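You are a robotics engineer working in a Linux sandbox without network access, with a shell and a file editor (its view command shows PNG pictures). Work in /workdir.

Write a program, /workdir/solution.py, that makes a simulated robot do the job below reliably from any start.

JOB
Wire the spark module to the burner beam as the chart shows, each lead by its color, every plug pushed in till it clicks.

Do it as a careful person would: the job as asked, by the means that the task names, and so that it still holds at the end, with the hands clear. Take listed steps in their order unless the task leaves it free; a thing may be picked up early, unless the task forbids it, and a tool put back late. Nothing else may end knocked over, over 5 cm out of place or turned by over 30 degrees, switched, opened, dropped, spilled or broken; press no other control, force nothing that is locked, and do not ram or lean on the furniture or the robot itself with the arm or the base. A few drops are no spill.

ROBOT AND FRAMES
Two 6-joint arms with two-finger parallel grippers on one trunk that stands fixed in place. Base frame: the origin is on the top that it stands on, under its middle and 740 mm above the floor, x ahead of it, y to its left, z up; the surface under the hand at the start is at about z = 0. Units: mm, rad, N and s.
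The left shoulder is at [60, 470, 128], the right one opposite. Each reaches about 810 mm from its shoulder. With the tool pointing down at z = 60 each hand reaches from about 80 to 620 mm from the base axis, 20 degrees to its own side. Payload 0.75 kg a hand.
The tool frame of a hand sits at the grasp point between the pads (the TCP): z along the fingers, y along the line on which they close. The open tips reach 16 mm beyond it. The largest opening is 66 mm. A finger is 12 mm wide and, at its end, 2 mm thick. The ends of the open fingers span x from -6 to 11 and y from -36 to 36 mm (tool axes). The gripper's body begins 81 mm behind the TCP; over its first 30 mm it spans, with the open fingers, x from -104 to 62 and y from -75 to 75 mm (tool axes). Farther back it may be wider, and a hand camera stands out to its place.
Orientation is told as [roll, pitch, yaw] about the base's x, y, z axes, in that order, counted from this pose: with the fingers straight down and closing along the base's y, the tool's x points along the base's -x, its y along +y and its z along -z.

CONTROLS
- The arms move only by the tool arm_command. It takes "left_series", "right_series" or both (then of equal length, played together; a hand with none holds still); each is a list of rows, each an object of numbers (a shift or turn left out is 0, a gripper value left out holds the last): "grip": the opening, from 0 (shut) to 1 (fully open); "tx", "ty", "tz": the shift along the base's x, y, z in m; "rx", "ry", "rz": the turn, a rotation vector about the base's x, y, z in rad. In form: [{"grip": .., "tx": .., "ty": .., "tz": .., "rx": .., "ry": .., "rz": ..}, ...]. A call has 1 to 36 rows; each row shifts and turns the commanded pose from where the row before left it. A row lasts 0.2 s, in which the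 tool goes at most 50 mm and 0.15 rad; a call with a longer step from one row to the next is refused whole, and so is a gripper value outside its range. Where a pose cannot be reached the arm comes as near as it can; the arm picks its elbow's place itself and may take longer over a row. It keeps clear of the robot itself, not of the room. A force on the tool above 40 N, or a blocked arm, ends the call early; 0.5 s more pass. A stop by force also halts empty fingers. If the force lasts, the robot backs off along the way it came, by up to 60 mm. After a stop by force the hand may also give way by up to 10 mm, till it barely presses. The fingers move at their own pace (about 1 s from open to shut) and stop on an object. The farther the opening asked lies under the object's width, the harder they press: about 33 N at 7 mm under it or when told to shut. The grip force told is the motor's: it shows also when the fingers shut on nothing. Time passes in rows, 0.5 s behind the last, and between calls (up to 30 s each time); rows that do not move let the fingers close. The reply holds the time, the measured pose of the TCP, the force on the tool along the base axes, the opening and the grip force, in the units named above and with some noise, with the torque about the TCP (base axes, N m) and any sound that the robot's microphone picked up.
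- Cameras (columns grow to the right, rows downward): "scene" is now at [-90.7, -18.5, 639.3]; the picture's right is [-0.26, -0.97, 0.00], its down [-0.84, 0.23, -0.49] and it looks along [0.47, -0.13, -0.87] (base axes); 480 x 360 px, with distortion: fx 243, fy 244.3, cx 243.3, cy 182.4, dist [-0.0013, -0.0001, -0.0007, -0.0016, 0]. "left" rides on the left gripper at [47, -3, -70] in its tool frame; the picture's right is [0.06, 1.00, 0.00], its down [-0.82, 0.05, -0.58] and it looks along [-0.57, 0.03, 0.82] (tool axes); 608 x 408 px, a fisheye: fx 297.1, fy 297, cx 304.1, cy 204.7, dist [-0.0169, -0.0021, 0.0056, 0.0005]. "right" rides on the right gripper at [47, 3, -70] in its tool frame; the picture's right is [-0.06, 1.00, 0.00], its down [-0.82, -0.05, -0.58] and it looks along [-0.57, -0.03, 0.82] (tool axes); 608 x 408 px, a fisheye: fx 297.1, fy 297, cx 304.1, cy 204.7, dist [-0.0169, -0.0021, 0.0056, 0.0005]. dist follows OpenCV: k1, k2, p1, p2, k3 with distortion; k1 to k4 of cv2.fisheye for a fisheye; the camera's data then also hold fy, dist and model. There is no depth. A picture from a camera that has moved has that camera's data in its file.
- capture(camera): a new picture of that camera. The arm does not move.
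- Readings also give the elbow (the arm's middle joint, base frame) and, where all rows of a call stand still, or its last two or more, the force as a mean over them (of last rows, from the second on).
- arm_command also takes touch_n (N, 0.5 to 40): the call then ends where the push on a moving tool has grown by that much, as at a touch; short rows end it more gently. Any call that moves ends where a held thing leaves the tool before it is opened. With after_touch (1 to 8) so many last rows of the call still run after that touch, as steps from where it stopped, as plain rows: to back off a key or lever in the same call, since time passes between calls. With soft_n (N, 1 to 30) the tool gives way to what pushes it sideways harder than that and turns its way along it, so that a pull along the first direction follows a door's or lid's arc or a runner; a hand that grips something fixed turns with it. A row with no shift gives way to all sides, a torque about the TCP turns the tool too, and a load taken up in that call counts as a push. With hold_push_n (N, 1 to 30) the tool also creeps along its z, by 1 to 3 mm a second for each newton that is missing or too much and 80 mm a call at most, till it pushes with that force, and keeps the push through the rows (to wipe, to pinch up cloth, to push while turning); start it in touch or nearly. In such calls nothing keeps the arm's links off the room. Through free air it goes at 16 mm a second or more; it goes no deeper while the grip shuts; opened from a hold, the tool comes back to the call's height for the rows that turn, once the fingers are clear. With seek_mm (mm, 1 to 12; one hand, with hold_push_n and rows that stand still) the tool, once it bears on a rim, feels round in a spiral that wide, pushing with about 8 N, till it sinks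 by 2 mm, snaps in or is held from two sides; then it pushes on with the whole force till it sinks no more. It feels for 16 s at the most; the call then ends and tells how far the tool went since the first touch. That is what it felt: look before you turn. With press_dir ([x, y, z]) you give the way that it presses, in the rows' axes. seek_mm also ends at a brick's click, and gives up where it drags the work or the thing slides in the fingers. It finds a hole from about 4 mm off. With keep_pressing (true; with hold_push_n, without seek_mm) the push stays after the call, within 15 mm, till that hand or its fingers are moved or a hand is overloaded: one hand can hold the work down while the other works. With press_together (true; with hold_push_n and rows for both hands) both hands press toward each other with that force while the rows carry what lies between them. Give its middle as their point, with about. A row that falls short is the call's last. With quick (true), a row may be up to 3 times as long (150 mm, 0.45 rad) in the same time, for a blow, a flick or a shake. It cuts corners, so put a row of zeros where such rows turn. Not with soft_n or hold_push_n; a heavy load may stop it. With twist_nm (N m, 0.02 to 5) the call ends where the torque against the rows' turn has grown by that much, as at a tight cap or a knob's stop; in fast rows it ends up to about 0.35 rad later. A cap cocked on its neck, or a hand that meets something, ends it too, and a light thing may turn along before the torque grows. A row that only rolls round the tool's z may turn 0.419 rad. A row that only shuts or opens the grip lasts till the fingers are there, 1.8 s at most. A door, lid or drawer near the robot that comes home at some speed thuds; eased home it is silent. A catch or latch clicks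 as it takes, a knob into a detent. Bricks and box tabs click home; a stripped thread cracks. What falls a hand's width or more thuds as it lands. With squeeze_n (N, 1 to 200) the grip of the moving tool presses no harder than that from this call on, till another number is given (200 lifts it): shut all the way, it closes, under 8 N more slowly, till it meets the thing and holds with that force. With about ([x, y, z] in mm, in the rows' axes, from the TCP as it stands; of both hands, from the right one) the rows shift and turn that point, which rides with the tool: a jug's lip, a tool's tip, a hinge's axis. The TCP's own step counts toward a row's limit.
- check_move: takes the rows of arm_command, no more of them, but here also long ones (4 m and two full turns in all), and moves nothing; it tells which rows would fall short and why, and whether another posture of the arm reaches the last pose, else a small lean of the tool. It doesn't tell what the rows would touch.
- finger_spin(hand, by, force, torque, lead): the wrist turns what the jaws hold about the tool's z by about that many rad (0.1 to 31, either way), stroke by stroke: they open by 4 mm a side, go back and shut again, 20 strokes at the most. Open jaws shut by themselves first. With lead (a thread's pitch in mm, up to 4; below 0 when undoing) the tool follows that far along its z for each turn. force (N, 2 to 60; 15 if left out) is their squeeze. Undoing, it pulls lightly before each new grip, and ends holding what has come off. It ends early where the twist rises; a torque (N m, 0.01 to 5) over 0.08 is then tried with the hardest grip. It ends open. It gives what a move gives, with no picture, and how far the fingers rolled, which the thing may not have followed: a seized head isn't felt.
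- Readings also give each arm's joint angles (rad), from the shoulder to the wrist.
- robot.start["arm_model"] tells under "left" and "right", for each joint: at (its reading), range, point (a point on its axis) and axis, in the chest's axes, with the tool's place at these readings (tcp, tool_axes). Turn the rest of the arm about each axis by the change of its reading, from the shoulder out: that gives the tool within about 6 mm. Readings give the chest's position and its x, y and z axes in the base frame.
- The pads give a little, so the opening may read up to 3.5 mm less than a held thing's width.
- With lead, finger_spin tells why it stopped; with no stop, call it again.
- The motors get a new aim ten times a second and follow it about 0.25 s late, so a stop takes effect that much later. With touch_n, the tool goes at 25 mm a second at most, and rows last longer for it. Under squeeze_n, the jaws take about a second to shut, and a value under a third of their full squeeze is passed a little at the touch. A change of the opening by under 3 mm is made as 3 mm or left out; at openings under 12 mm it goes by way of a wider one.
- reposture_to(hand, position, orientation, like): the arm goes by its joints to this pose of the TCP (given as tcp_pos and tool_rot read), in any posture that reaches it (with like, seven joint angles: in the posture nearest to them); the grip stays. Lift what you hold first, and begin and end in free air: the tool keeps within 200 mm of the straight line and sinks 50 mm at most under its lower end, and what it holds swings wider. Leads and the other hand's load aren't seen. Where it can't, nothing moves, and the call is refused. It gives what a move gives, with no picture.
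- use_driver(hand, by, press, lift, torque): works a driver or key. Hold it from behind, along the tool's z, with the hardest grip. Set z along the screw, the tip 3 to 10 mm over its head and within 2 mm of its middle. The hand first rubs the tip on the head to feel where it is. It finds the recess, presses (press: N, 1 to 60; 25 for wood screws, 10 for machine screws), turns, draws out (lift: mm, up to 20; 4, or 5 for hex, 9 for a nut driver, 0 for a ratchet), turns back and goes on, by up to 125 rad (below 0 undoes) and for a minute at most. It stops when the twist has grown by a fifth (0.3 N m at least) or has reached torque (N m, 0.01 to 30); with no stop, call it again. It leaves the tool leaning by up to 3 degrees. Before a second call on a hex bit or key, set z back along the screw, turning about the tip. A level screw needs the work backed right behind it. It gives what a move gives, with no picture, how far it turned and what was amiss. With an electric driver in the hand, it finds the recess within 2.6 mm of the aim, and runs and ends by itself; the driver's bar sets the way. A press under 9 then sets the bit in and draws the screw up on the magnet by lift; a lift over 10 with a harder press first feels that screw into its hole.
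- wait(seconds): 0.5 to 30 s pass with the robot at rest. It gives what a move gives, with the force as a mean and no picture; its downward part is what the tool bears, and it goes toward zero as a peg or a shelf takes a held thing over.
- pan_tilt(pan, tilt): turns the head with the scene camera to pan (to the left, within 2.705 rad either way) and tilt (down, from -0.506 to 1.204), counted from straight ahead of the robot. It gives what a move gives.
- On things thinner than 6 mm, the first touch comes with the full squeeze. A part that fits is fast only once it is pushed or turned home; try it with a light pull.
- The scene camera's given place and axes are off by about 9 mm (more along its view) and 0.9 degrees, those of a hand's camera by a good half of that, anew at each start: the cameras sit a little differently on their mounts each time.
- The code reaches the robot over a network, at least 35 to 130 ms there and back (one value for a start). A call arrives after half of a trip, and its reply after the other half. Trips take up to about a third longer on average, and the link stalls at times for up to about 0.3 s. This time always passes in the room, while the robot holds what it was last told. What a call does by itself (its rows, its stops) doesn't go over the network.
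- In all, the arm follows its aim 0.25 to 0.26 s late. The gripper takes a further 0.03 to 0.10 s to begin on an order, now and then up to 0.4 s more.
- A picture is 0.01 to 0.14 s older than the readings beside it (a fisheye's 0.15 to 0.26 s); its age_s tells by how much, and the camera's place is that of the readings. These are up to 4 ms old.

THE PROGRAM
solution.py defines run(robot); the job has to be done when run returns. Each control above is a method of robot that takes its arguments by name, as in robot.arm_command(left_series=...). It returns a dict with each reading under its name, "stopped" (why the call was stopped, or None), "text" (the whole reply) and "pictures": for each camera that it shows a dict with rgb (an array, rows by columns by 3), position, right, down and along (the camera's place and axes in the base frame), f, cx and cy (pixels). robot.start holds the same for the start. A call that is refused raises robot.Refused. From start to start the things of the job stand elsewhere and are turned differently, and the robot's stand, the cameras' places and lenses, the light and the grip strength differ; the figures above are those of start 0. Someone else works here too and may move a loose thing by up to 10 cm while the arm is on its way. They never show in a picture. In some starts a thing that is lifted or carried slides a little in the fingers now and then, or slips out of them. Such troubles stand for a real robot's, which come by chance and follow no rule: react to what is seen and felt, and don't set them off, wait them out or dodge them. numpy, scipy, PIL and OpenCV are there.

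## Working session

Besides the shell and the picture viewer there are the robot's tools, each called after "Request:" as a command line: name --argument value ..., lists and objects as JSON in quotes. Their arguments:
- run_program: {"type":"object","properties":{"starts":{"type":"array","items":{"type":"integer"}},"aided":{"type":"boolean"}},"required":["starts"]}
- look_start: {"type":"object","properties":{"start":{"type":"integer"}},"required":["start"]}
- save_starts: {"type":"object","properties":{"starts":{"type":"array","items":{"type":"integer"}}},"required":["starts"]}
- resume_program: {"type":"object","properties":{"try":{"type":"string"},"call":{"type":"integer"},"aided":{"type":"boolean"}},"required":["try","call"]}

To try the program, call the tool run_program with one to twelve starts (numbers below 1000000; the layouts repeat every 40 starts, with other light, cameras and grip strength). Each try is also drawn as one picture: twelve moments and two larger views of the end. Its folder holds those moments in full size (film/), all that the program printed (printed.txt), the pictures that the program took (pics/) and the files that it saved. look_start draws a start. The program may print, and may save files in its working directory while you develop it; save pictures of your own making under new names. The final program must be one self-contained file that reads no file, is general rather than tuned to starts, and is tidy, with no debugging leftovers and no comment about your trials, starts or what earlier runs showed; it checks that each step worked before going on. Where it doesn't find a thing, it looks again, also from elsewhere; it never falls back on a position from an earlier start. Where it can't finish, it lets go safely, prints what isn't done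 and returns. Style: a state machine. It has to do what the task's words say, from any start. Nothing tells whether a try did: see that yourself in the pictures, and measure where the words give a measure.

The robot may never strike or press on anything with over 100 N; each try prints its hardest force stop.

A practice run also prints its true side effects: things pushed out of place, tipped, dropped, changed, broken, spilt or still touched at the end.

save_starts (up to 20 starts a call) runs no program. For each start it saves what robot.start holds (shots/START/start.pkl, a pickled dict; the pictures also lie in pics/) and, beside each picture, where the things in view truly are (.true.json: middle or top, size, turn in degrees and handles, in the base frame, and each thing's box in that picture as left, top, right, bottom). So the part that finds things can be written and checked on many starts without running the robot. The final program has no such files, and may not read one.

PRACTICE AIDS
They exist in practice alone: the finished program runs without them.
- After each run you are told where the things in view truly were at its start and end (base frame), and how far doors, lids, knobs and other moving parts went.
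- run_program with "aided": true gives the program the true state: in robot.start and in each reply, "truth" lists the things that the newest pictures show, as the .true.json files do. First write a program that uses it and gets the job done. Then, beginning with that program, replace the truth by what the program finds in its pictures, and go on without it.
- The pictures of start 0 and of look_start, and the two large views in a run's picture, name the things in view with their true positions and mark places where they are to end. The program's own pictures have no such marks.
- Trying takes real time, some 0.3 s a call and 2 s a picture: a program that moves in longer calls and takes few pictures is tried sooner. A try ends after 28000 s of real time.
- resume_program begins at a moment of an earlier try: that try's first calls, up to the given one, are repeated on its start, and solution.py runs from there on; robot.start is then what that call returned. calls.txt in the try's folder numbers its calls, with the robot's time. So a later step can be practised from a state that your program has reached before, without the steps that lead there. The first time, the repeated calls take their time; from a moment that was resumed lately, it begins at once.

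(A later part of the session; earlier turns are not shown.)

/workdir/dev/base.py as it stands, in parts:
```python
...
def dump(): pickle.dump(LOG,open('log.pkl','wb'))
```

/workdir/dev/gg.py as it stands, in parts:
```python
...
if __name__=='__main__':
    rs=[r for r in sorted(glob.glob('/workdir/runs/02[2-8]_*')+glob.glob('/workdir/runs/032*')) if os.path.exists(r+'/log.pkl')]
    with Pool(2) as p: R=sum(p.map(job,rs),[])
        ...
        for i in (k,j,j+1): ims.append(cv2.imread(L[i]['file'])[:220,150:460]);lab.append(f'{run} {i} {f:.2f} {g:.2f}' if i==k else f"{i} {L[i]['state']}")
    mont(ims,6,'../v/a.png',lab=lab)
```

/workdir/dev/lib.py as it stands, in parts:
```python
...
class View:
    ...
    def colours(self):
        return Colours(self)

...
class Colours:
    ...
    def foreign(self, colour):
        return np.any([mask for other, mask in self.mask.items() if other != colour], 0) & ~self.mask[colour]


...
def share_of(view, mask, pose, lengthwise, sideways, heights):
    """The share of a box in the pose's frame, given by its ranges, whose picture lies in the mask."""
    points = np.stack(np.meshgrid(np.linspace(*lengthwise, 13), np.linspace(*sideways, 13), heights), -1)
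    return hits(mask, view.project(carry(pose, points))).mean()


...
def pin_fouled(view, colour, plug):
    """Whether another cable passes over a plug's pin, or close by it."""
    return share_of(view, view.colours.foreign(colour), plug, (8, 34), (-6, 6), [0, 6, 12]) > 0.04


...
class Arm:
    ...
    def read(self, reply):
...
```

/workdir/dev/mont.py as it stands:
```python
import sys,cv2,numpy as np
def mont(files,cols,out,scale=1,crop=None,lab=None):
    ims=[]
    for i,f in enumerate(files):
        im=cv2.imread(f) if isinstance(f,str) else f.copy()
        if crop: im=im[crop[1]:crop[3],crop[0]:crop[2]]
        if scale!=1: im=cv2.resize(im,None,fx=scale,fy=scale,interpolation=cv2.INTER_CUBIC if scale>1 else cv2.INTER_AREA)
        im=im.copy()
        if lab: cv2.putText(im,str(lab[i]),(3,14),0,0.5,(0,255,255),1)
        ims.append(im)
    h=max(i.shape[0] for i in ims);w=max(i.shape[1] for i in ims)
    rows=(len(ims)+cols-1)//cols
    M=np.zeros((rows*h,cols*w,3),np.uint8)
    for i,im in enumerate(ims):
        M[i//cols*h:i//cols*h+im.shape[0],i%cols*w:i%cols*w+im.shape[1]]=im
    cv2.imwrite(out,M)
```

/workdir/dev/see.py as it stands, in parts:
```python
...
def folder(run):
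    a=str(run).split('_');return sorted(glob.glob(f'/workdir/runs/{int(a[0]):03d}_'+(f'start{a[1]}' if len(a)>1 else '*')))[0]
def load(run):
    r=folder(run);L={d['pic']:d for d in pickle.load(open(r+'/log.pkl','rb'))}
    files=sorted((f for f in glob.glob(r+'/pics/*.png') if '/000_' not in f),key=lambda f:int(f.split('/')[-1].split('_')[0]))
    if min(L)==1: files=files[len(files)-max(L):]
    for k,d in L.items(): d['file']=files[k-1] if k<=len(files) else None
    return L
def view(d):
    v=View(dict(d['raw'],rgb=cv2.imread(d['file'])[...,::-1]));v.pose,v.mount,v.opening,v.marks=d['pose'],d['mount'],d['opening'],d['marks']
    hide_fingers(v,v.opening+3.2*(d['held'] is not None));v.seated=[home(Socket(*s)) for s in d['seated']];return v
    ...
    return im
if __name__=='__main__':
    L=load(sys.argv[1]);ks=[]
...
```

```bash
cd /workdir/dev; cat seq.py | head -20; grep -n "^[A-Z]\|errand\|TROUBLE\|gap\|HEARD" ../runs/033_start4073/trace.txt | cut -c1-170 | grep -v "^[0-9]*:CHOOSE\|RELEASE\|:CHECK\|:PLAN" | head -60
```

```text
import glob,re,sys
for f in sorted(glob.glob(f'/workdir/runs/{sys.argv[1]}_*/trace.txt'),key=lambda f:int(f.split('start')[1].split('/')[0])%40):
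    n=int(f.split('start')[1].split('/')[0]);out=[];cur=None
    for l in open(f):
        m=re.match(r'([A-Z_]+) (\w+) #(\d+)',l)
        if m:
            if m[1]=='SURVEY': cur=[m[2][0],set()];out.append(cur)
            elif m[1] in('SHIFT','UNCOVER','LAY_DOWN','RELEASE','RECOVER','RESEAT'): out.append({'SHIFT':'S','UNCOVER':'U','LAY_DOWN':'L','RELEASE':'+','RECOVER':'!','RESEAT':'R'}[m[1]])
        m=re.match(r'\s+across \w+ (\{.*\})',l)
        if m: cur[1]|={c[0] for c in eval(m[1])}
        m=re.search(r'HEARD (\w+)',l)
        if m and m[1]!='snap': out.append(f'[{m[1]}]')
    s='';last=None
    for o in out:
        if isinstance(o,str): s+=o
        else:
            s+=(' '+o[0] if o[0]!=last else '')+('<'+''.join(sorted(o[1]))+'>' if o[1] else '');last=o[0]
    print(n%40,n,s[:130])
1:FIND_BEAM None #0 sim 0 real 0
4:CALIBRATE None #2 sim 4 real 3
45:READ_CHART None #37 sim 72 real 211
50:LOCATE blue #39 sim 77 real 225
54:SURVEY blue #41 sim 82 real 236
62:LOCATE red #43 sim 86 real 248
66:SURVEY red #45 sim 90 real 262
74:   errand left 0.5 False [-59.8 136.5   4.4] y-0.1 r0.0 -> ('beam', '1') [ 19.2 245.   32. ] y0.0 r0.0 roll 0.00
75:REACH red #47 sim 94 real 280
86:GRASP red #54 sim 110 real 300
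88:DRAW_OUT red #55 sim 112 real 301
89:ALIGN red #55 sim 112 real 301
99:PUSH red #61 sim 120 real 325
103:     HEARD snap
114:     gap red ('beam', '1') -0.5
116:LOCATE red #71 sim 135 real 344
121:   errand right 0.5 False [-67.9  54.5   6.5] y-4.1 r0.0 -> ('module', 'B') [-12.8  34.   32. ] y0.0 r0.0 roll 0.00
122:REACH red #73 sim 139 real 350
133:GRASP red #80 sim 153 real 369
135:DRAW_OUT red #81 sim 155 real 372
136:ALIGN red #81 sim 155 real 372
146:PUSH red #87 sim 163 real 394
151:     HEARD snap
162:     gap red ('module', 'B') -0.5
164:LOCATE blue #98 sim 181 real 423
168:SURVEY blue #100 sim 186 real 434
176:   errand right 0.5 False [-141.6   -8.6    4.9] y9.0 r-0.0 -> ('beam', '3') [  19.2 -185.    32. ] y0.0 r0.0 roll 0.00
177:REACH blue #102 sim 190 real 450
187:GRASP blue #108 sim 201 real 474
189:DRAW_OUT blue #109 sim 204 real 476
190:ALIGN blue #109 sim 204 real 476
200:PUSH blue #115 sim 213 real 508
208:     HEARD snap
219:     gap blue ('beam', '3') -0.4
221:LOCATE blue #128 sim 233 real 537
226:   errand right 0.5 False [-141.6   71.5    2.6] y52.1 r0.0 -> ('module', 'D') [-12.8 -34.   32. ] y0.0 r0.0 roll 0.00
227:REACH blue #130 sim 237 real 545
240:  TROUBLE the fingers have pushed the blue plug aside
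241:RECOVER blue #138 sim 250 real 567
245:LOCATE blue #140 sim 254 real 573
250:   errand right 0.5 False [-139.4   71.4    7.7] y78.3 r-0.0 -> ('module', 'D') [-12.8 -34.   32. ] y0.0 r0.0 roll 0.00
251:REACH blue #142 sim 256 real 582
261:GRASP blue #148 sim 267 real 599
263:DRAW_OUT blue #149 sim 269 real 604
265:ALIGN blue #150 sim 270 real 608
288:PUSH blue #164 sim 291 real 683
292:     HEARD snap
304:     gap blue ('module', 'D') -0.7
306:LOCATE white #175 sim 309 real 720
310:SURVEY white #177 sim 313 real 726
319:   errand haul white right 0.2 True 37 [-236.8 -220.8    2. ] y-75.0 r0.0 -> [-230.  -129.     6.5] y0.0 r0.0
320:SHIFT white #181 sim 323 real 830
336:LOCATE white #194 sim 377 real 880
340:SURVEY white #196 sim 381 real 886
348:   errand right 0.5 False [-231.7 -140.7    4.9] y-19.3 r-0.0 -> ('module', 'C') [-12.8   0.   32. ] y0.0 r0.0 roll 0.00
349:REACH white #198 sim 384 real 893
359:GRASP white #204 sim 394 real 908
361:DRAW_OUT white #205 sim 396 real 909
362:ALIGN white #205 sim 396 real 909
384:PUSH white #219 sim 415 real 967
```

```bash
cd /workdir/dev; sed -n 221,304p ../runs/033_start4073/trace.txt | cut -c1-170 | grep -v "^   #.*mv" | head -64; grep -n "gap blue" ../runs/033_start4073/trace.txt;  python - <<'E'
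from see import *
L=load('33_4073')
ks=[k for k in L if 128<=L[k]['n']<=176 ]+[k for k in L if L[k]['colour']=='blue' and L[k]['n']>400 and L[k]['state'] in('check','reseat')][:5]
print(ks);ks=ks[:20]
mont([cv2.imread(L[k]['file']) for k in ks],4,'/workdir/v/a.png',scale=.75,lab=[f"{k} {L[k]['state']}" for k in ks])
E
```

```text
LOCATE blue #128 sim 233 real 537
   #130 pic47 r marks 12 jump [ 0.   0.2 -0.3] cpu 1.7
     found blue ['1.05 [-141.6   71.5    2.6] y52.1 r-28.5'] T[347.0, 24.0, 7.0] y56 r0 T[509.0, -235.0, 32.0] y0 r0
PLAN blue #130 sim 237 real 544
   errand right 0.5 False [-141.6   71.5    2.6] y52.1 r0.0 -> ('module', 'D') [-12.8 -34.   32. ] y0.0 r0.0 roll 0.00
REACH blue #130 sim 237 real 545
   #132 pic48 r marks 6 jump [-0.2 -1.   0.1] cpu 0.9
     found blue ['0.67 [-144.1   68.6    5.6] y57.5 r18.7'] T[347.0, 24.0, 7.0] y56 r0 T[509.0, -235.0, 32.0] y0 r0
   #134 pic49 r marks 2 jump [-0.2 -0.3 -0. ] cpu 0.5
     refit blue NONE T[350.0, 23.0, 7.0] y74 r0 T[509.0, -235.0, 32.0] y0 r0
   #136 pic50 r marks 1 jump [ 0.1 -0.  -0. ] cpu 0.4
     refit blue NONE T[350.0, 23.0, 7.0] y74 r0 T[509.0, -235.0, 32.0] y0 r0
   #138 pic51 r marks 1 jump [ 0.6 -0.4 -0.3] cpu 0.4
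     refit blue NONE T[349.0, 23.0, 7.0] y75 r0 T[509.0, -235.0, 32.0] y0 r0
  TROUBLE the fingers have pushed the blue plug aside
RECOVER blue #138 sim 250 real 567
   #139 grip 27.0 -> 27.0
CHOOSE blue #140 sim 254 real 573
LOCATE blue #140 sim 254 real 573
   #142 pic52 r marks 12 jump [-0.   0.5 -0.2] cpu 1.7
     found blue ['1.16 [-139.4   71.4    7.7] y78.3 r13.8'] T[349.0, 23.0, 7.0] y75 r0 T[509.0, -235.0, 32.0] y0 r0
PLAN blue #142 sim 256 real 581
   errand right 0.5 False [-139.4   71.4    7.7] y78.3 r-0.0 -> ('module', 'D') [-12.8 -34.   32. ] y0.0 r0.0 roll 0.00
REACH blue #142 sim 256 real 582
   #144 pic53 r marks 2 jump [-0.2 -0.7  0. ] cpu 0.4
     found blue ['0.89 [-139.3   69.9    5.9] y74.7 r-19.8'] T[349.0, 23.0, 7.0] y75 r0 T[509.0, -235.0, 32.0] y0 r0
   #146 pic54 r marks 0 jump [0. 0. 0.] cpu 0.1
     refit blue [-139.8   70.4    4.6] y74.7 r-16.1 d [ 0.7  0.7 -1.1] T[349.0, 23.0, 7.0] y75 r0 T[509.0, -235.0, 32.0] y0 r0
   #148 pic55 r marks 0 jump [0. 0. 0.] cpu 0.1
     refit blue [-138.3   70.     6.4] y74.7 r-3.3 d [-0.4 -1.6  1.7] T[351.0, 23.0, 6.0] y75 r0 T[509.0, -235.0, 32.0] y0 r0
GRASP blue #148 sim 267 real 599
   #149 grip 0 -> 11.5
DRAW_OUT blue #149 sim 269 real 604
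ALIGN blue #150 sim 270 real 608
   #152 pic56 r marks 2 jump [-0.2 -0.4  0.4] cpu 0.5
     refit blue [-70.9 -27.1  36.5] y2.5 r-5.8 d [-1.   0.2 -2.7] T[421.0, -77.0, 34.0] y2 r-1 T[509.0, -235.0, 32.0] y0 r0
     pin [-44.2   7.9   2.1] held [ 5.3  0.1 15.2] vs first [1.5 0.1 3. ] [-0.5  3.9 -1.8]
   #154 pic57 r marks 5 jump [-0.   0.3  0. ] cpu 1.0
     pin [-15.1   2.8   1. ] held [ 4.8 -0.  16.5] vs first [ 1.  -0.   4.2] [-0.6  2.5 -2. ]
   #156 pic58 r marks 5 jump [0.2 0.3 0.2] cpu 1.0
     pin [-4.7  2.3 -0.2] held [ 4.6 -0.1 16.7] vs first [ 0.8 -0.1  4.4] [-0.7  3.2 -2.1]
   #158 pic59 r marks 5 jump [ 0.  -0.1 -0.2] cpu 0.8
     pin [-14.3   1.1   0.9] held [ 4.4 -0.1 17.3] vs first [ 0.6 -0.1  5. ] [-0.8  2.  -2.3]
   #160 pic60 r marks 5 jump [ 0.2 -0.1  0.2] cpu 0.9
     pin [-4.4  0.8 -1.5] held [ 4.4 -0.1 17.4] vs first [ 0.6 -0.1  5.1] [-0.8  2.1 -2.3]
   #162 pic61 r marks 5 jump [ 0.1 -0.1 -0.1] cpu 1.1
     pin [-14.1   1.    1.2] held [ 4.4 -0.1 17.3] vs first [ 0.6 -0.1  5. ] [-0.7  1.8 -2.2]
   #164 pic62 r marks 5 jump [0.  0.4 0.5] cpu 0.9
     pin [-4.7  0.5  1.1] held [ 4.4 -0.1 17.3] vs first [ 0.6 -0.1  5.1] [-0.7  2.4 -2.2]
PUSH blue #164 sim 291 real 683
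     HEARD snap
RELEASE blue #170 sim 302 real 707
   #172 grip 23.0 -> 23.0
CHECK blue #173 sim 307 real 716
   #175 pic63 r marks 12 jump [-0.3 -0.1 -0.1] cpu 1.6
     refit blue [-12.  -33.2  31.8] y-1.3 r-0.1 d [ 0.7  0.8 -0.2] T[477.0, -83.0, 32.0] y-3 r-1 T[509.0, -235.0, 32.0] y0 r0
     gap blue ('module', 'D') -0.7
219:     gap blue ('beam', '3') -0.4
304:     gap blue ('module', 'D') -0.7
785:     gap blue ('beam', '3') -0.5
803:     gap blue ('module', 'D') 1.5
882:     gap blue ('module', 'D') 1.4
903:     gap blue ('module', 'D') 1.3
921:     gap blue ('beam', '3') -0.5
941:     gap blue ('beam', '3') -0.6
959:     gap blue ('module', 'D') 1.2
[46, 47, 48, 49, 50, 51, 52, 53, 54, 55, 56, 57, 58, 59, 60, 61, 62, 63, 153, 154, 155, 156, 157]
```

View /workdir/v/a.png

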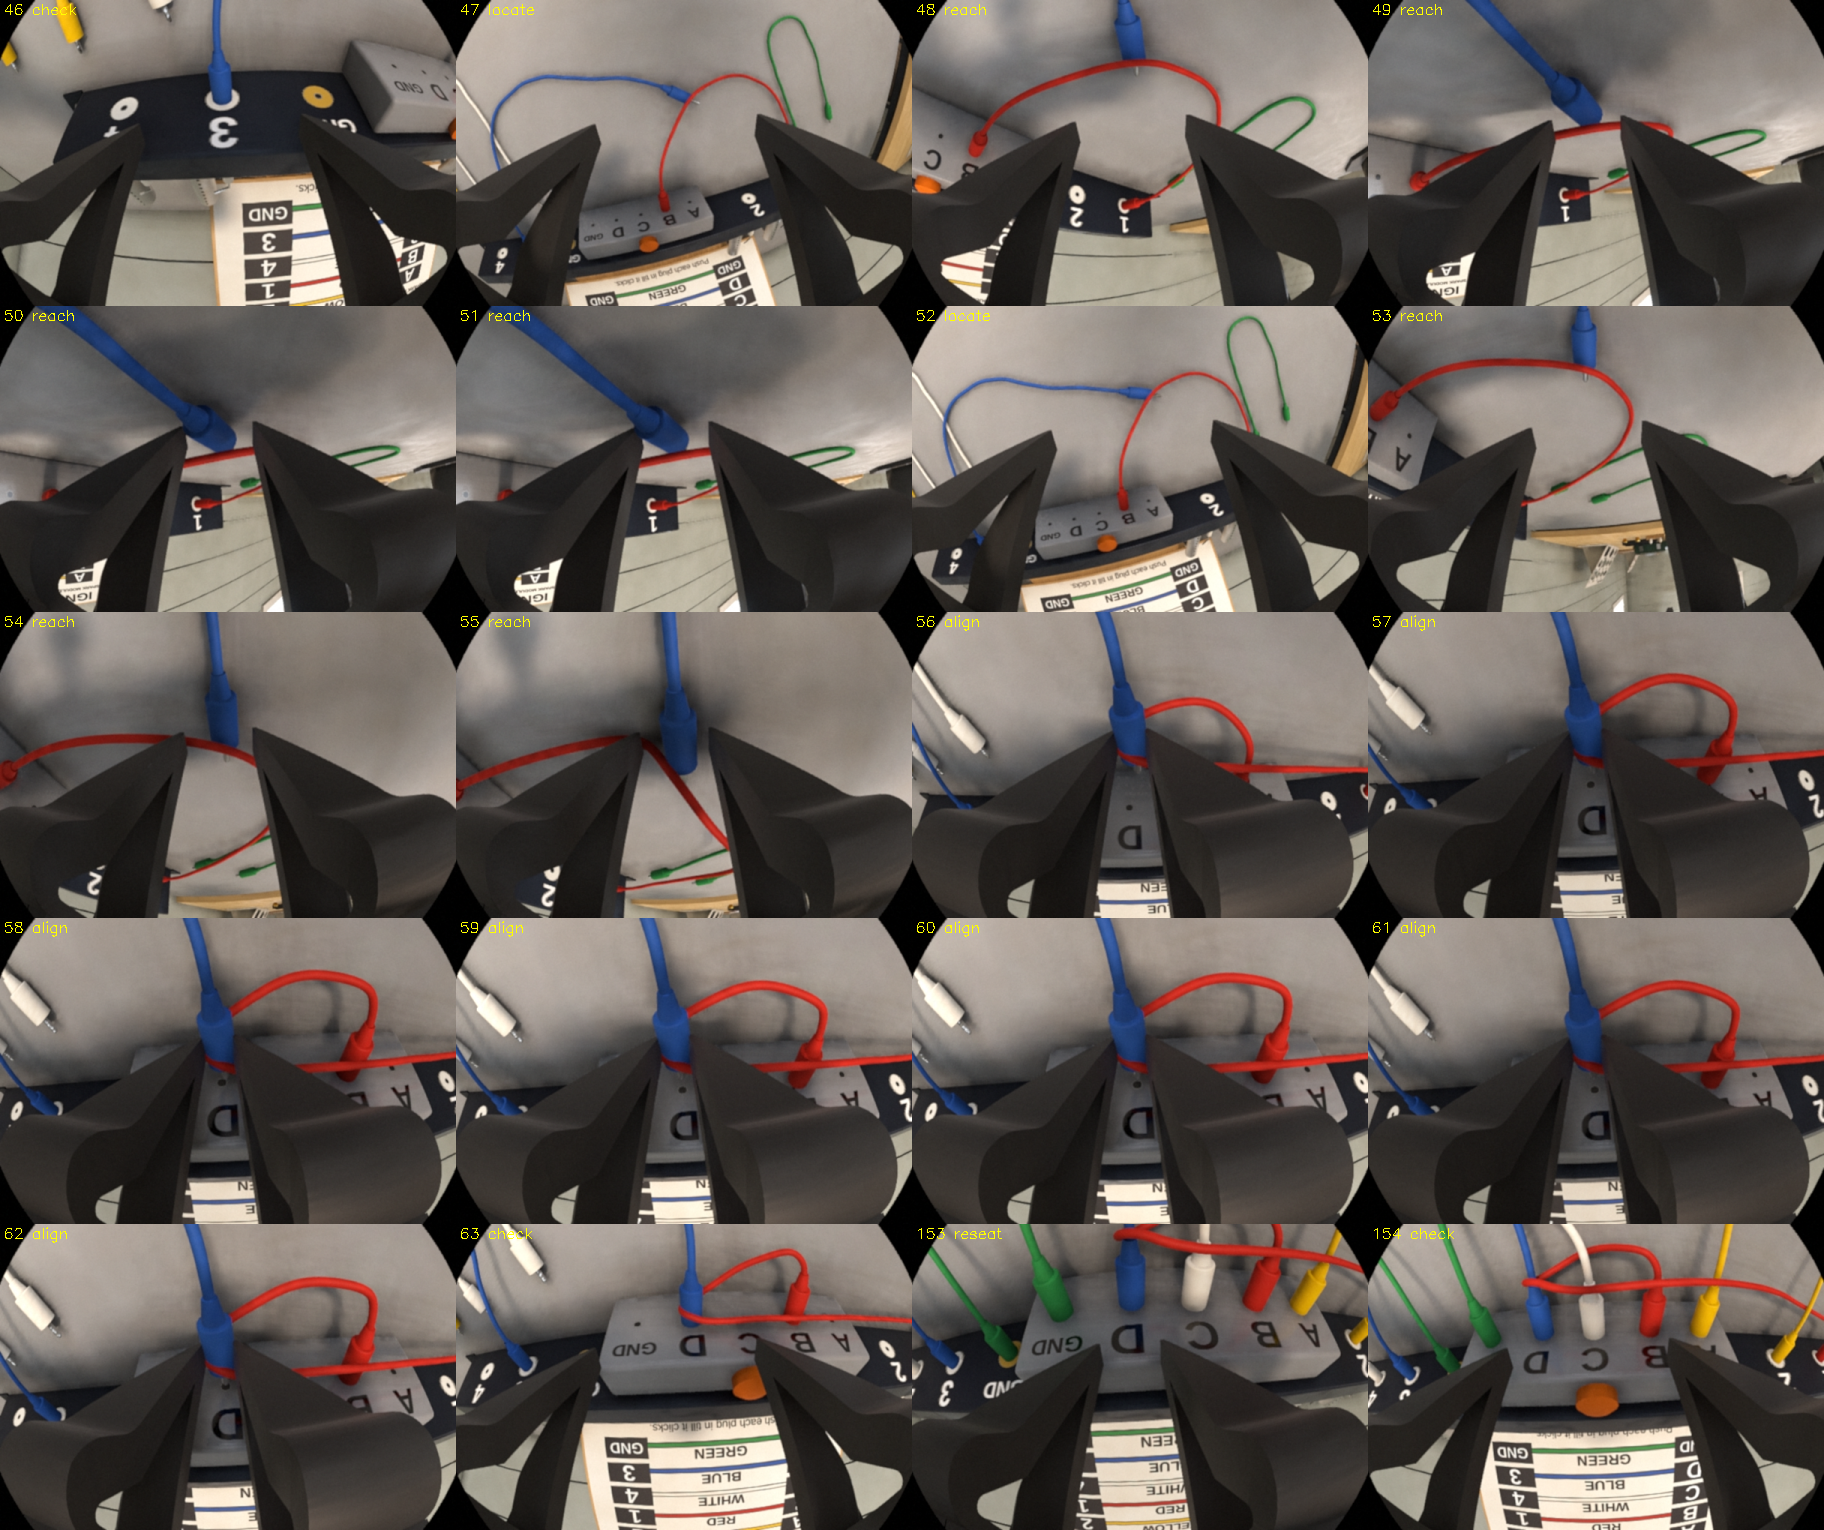

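```bash
cd /workdir/dev; cat > gh.py <<'E'
from see import *
import os
from multiprocessing import Pool
def job(r):
    run=os.path.basename(r).replace('start','');L=load(run);ks=sorted(L);res=[];foul=[]
    for p,k in zip(ks,ks[1:]):
        d=L[k];n=L.get(k+1)
        if d['state']=='align' and L[p]['state']!='align' and d['fits']:
            v=view(d);plug=d['fits'][-1][2] if d['fits'][-1][2] is not None else d['fits'][-1][1];c=d['colour']
            m=v.colours.foreign(c)&(v.open>0)
            res.append((run,k,c,share_of(v,m,plug,(-24,13),(-3,3),[5]),share_of(v,m&~v.colours.mask['white'],plug,(-24,13),(-3,3),[5])))
        if d['state']=='reach' and L[p]['state']!='reach' and n and n['state']=='reach' and n['fits']:
            foul.append(pin_fouled(view(d),d['colour'],n['fits'][0][1]))
    return res,foul
if __name__=='__main__':
    rs=[r for r in sorted(glob.glob('/workdir/runs/02[2-8]_*')+glob.glob('/workdir/runs/03[23]*')) if os.path.exists(r+'/log.pkl')]
    with Pool(2) as p: Q=p.map(job,rs)
    R=sum([q[0] for q in Q],[]);F=sum([q[1] for q in Q],[]);print(len(R),'fouled',sum(F),len(F));pickle.dump(R,open('gh.pkl','wb'))
    R=sorted([r for r in R if r[3]>.005],key=lambda r:-r[3]);ims=[];lab=[];print(len(R))
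    for run,k,c,f,g in R[:18]:
        ims.append(cv2.imread(load(run)[k]['file'])[:220,150:460]);lab.append(f'{run} {k} {f:.2f} {g:.2f}')
    L=load('33_34');ks=[k for k in L if L[k]['colour']=='red' and L[k]['state'] in('reach','align')]
    t=open(folder('33_34')+'/trace.txt').read();n=int(t.split('RECOVER red #')[1].split()[0]);k0=max(k for k in L if L[k]['n']<=n)
    for k in list(range(k0-5,k0+1))+list(range(k0+1,k0+7)): ims.append(cv2.resize(cv2.imread(L[k]['file']),(310,208),interpolation=cv2.INTER_AREA));lab.append(f"33_34 {k} {L[k]['state']}")
    mont(ims,6,'../v/a.png',lab=lab)
E
OMP_NUM_THREADS=1 python gh.py
```

```text
859 fouled 93 919
7
```

View /workdir/v/a.png

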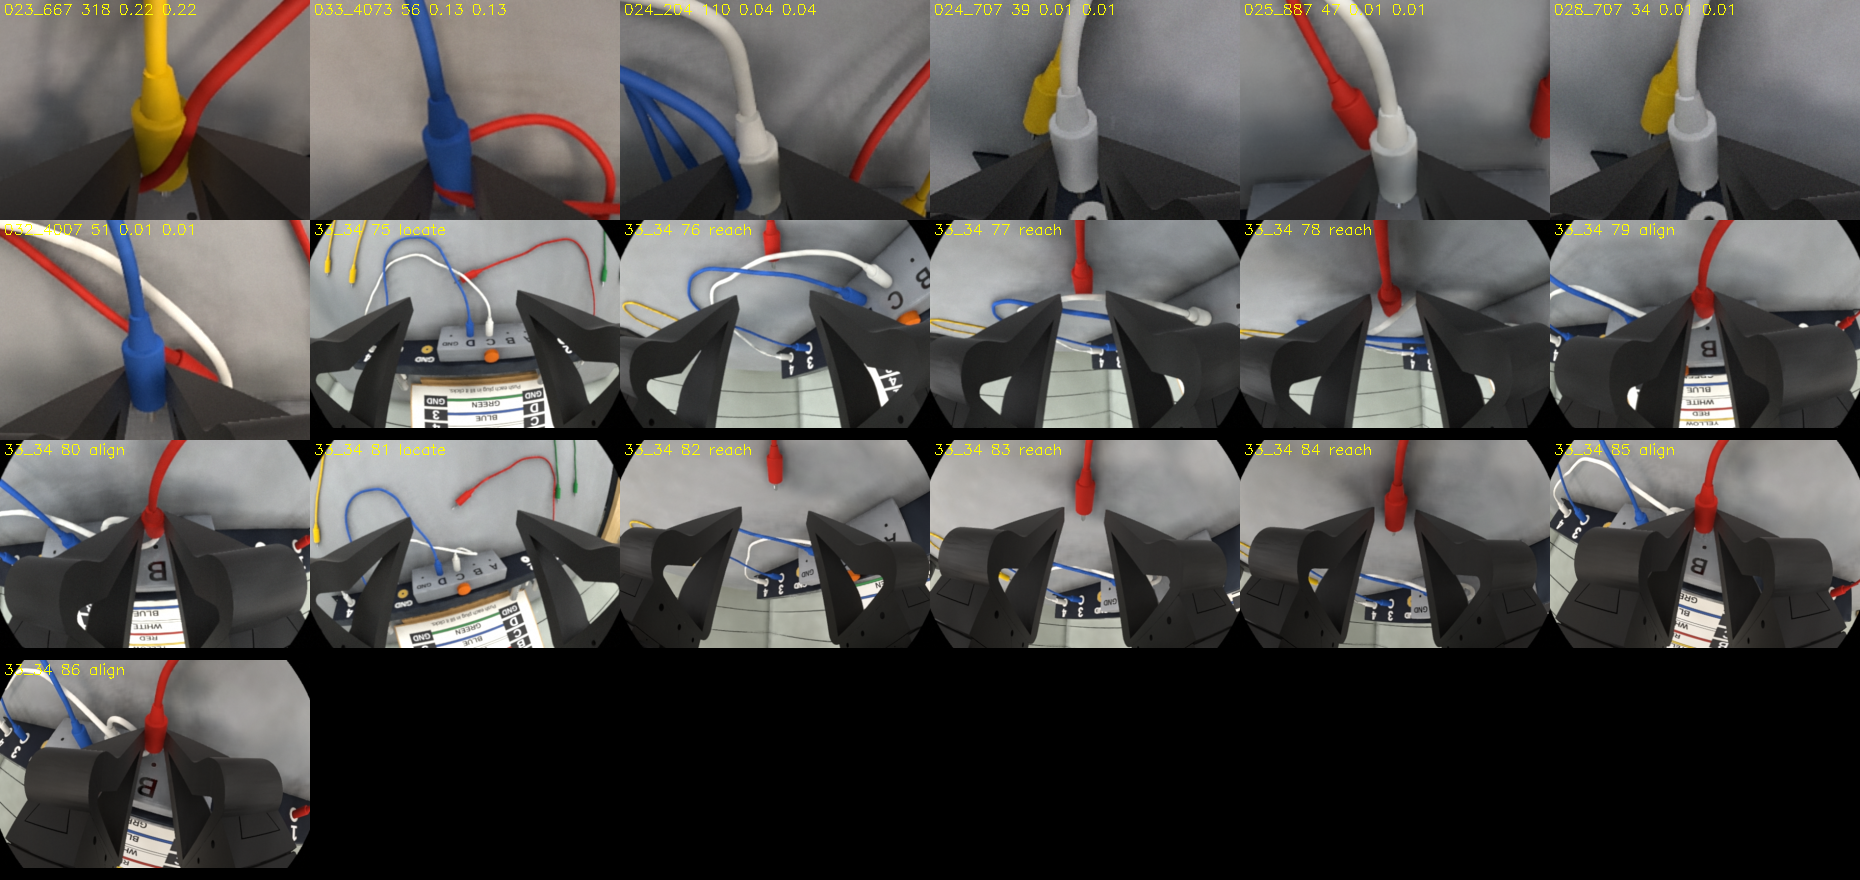

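```bash
cd /workdir; ls; ls dev dev/src; wc -l dev/src/*; cat dev/build.sh
```

```text
dev
pics
runs
shots
solution.py
src
start0
v
dev:
a1.py
a2.py
a3.py
a4.py
a5.py
a6.py
arm.py
arm2.py
ba.pkl
ba.py
ba2.pkl
ba2.py
ba3.py
base.py
brief.sh
build.sh
c1.py
c2.py
c3.py
cam.py
debug.py
dg.py
e1.py
e2.py
e3.py
e4.py
e5.py
e6.py
e7.py
e8.py
ed.py
ends.py
fin.py
fing.py
g1.py
gb.pkl
gb.py
gb2.py
gc.pkl
gc2.py
gcc_.py
gd.py
ge.py
gf.py
gg.py
gh.pkl
gh.py
glyph.py
h1.py
h2.py
h3.py
h4.py
h5.py
h6.py
h7.py
ih.py
ih2.py
kin.py
last.py
lib.py
lib023.py
loc.pkl
m1.py
m2.py
m3.py
m4.py
m5.py
mont.py
obs.pkl
off.py
ortho.pkl
pf.pkl
pf.py
pu.py
r1.py
replay.py
res2.py
resume.py
rt.py
see.py
seq.py
show.py
solution_016.py
solution_027.py
solution_029.py
src_016
src_022
src_023
src_025
src_029
t1.py
t2.py
t3.py
t4.py
t5.py
t5b.py
t6.py
t7.py
t8.py
t9.py
top.py
uv.py
ver.py
w1.py
weak.py
x1.py
x2.py
x3.py
#!/bin/bash
# build.sh [extra dev files]: the library goes to dev/lib.py, the program to solution.py
cd /workdir; cat src/p?_*.py > dev/lib.py
if [ $# -gt 0 ]; then if [ "$1" = final ]; then cp dev/lib.py solution.py; else cat dev/lib.py "$@" > solution.py; fi; fils: cannot access 'dev/src': No such file or directory
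wc: 'dev/src/*': No such file or directory
```

```bash
cd /workdir; cat dev/src/p5*
```

```text
cat: 'dev/src/p5*': No such file or directory
```

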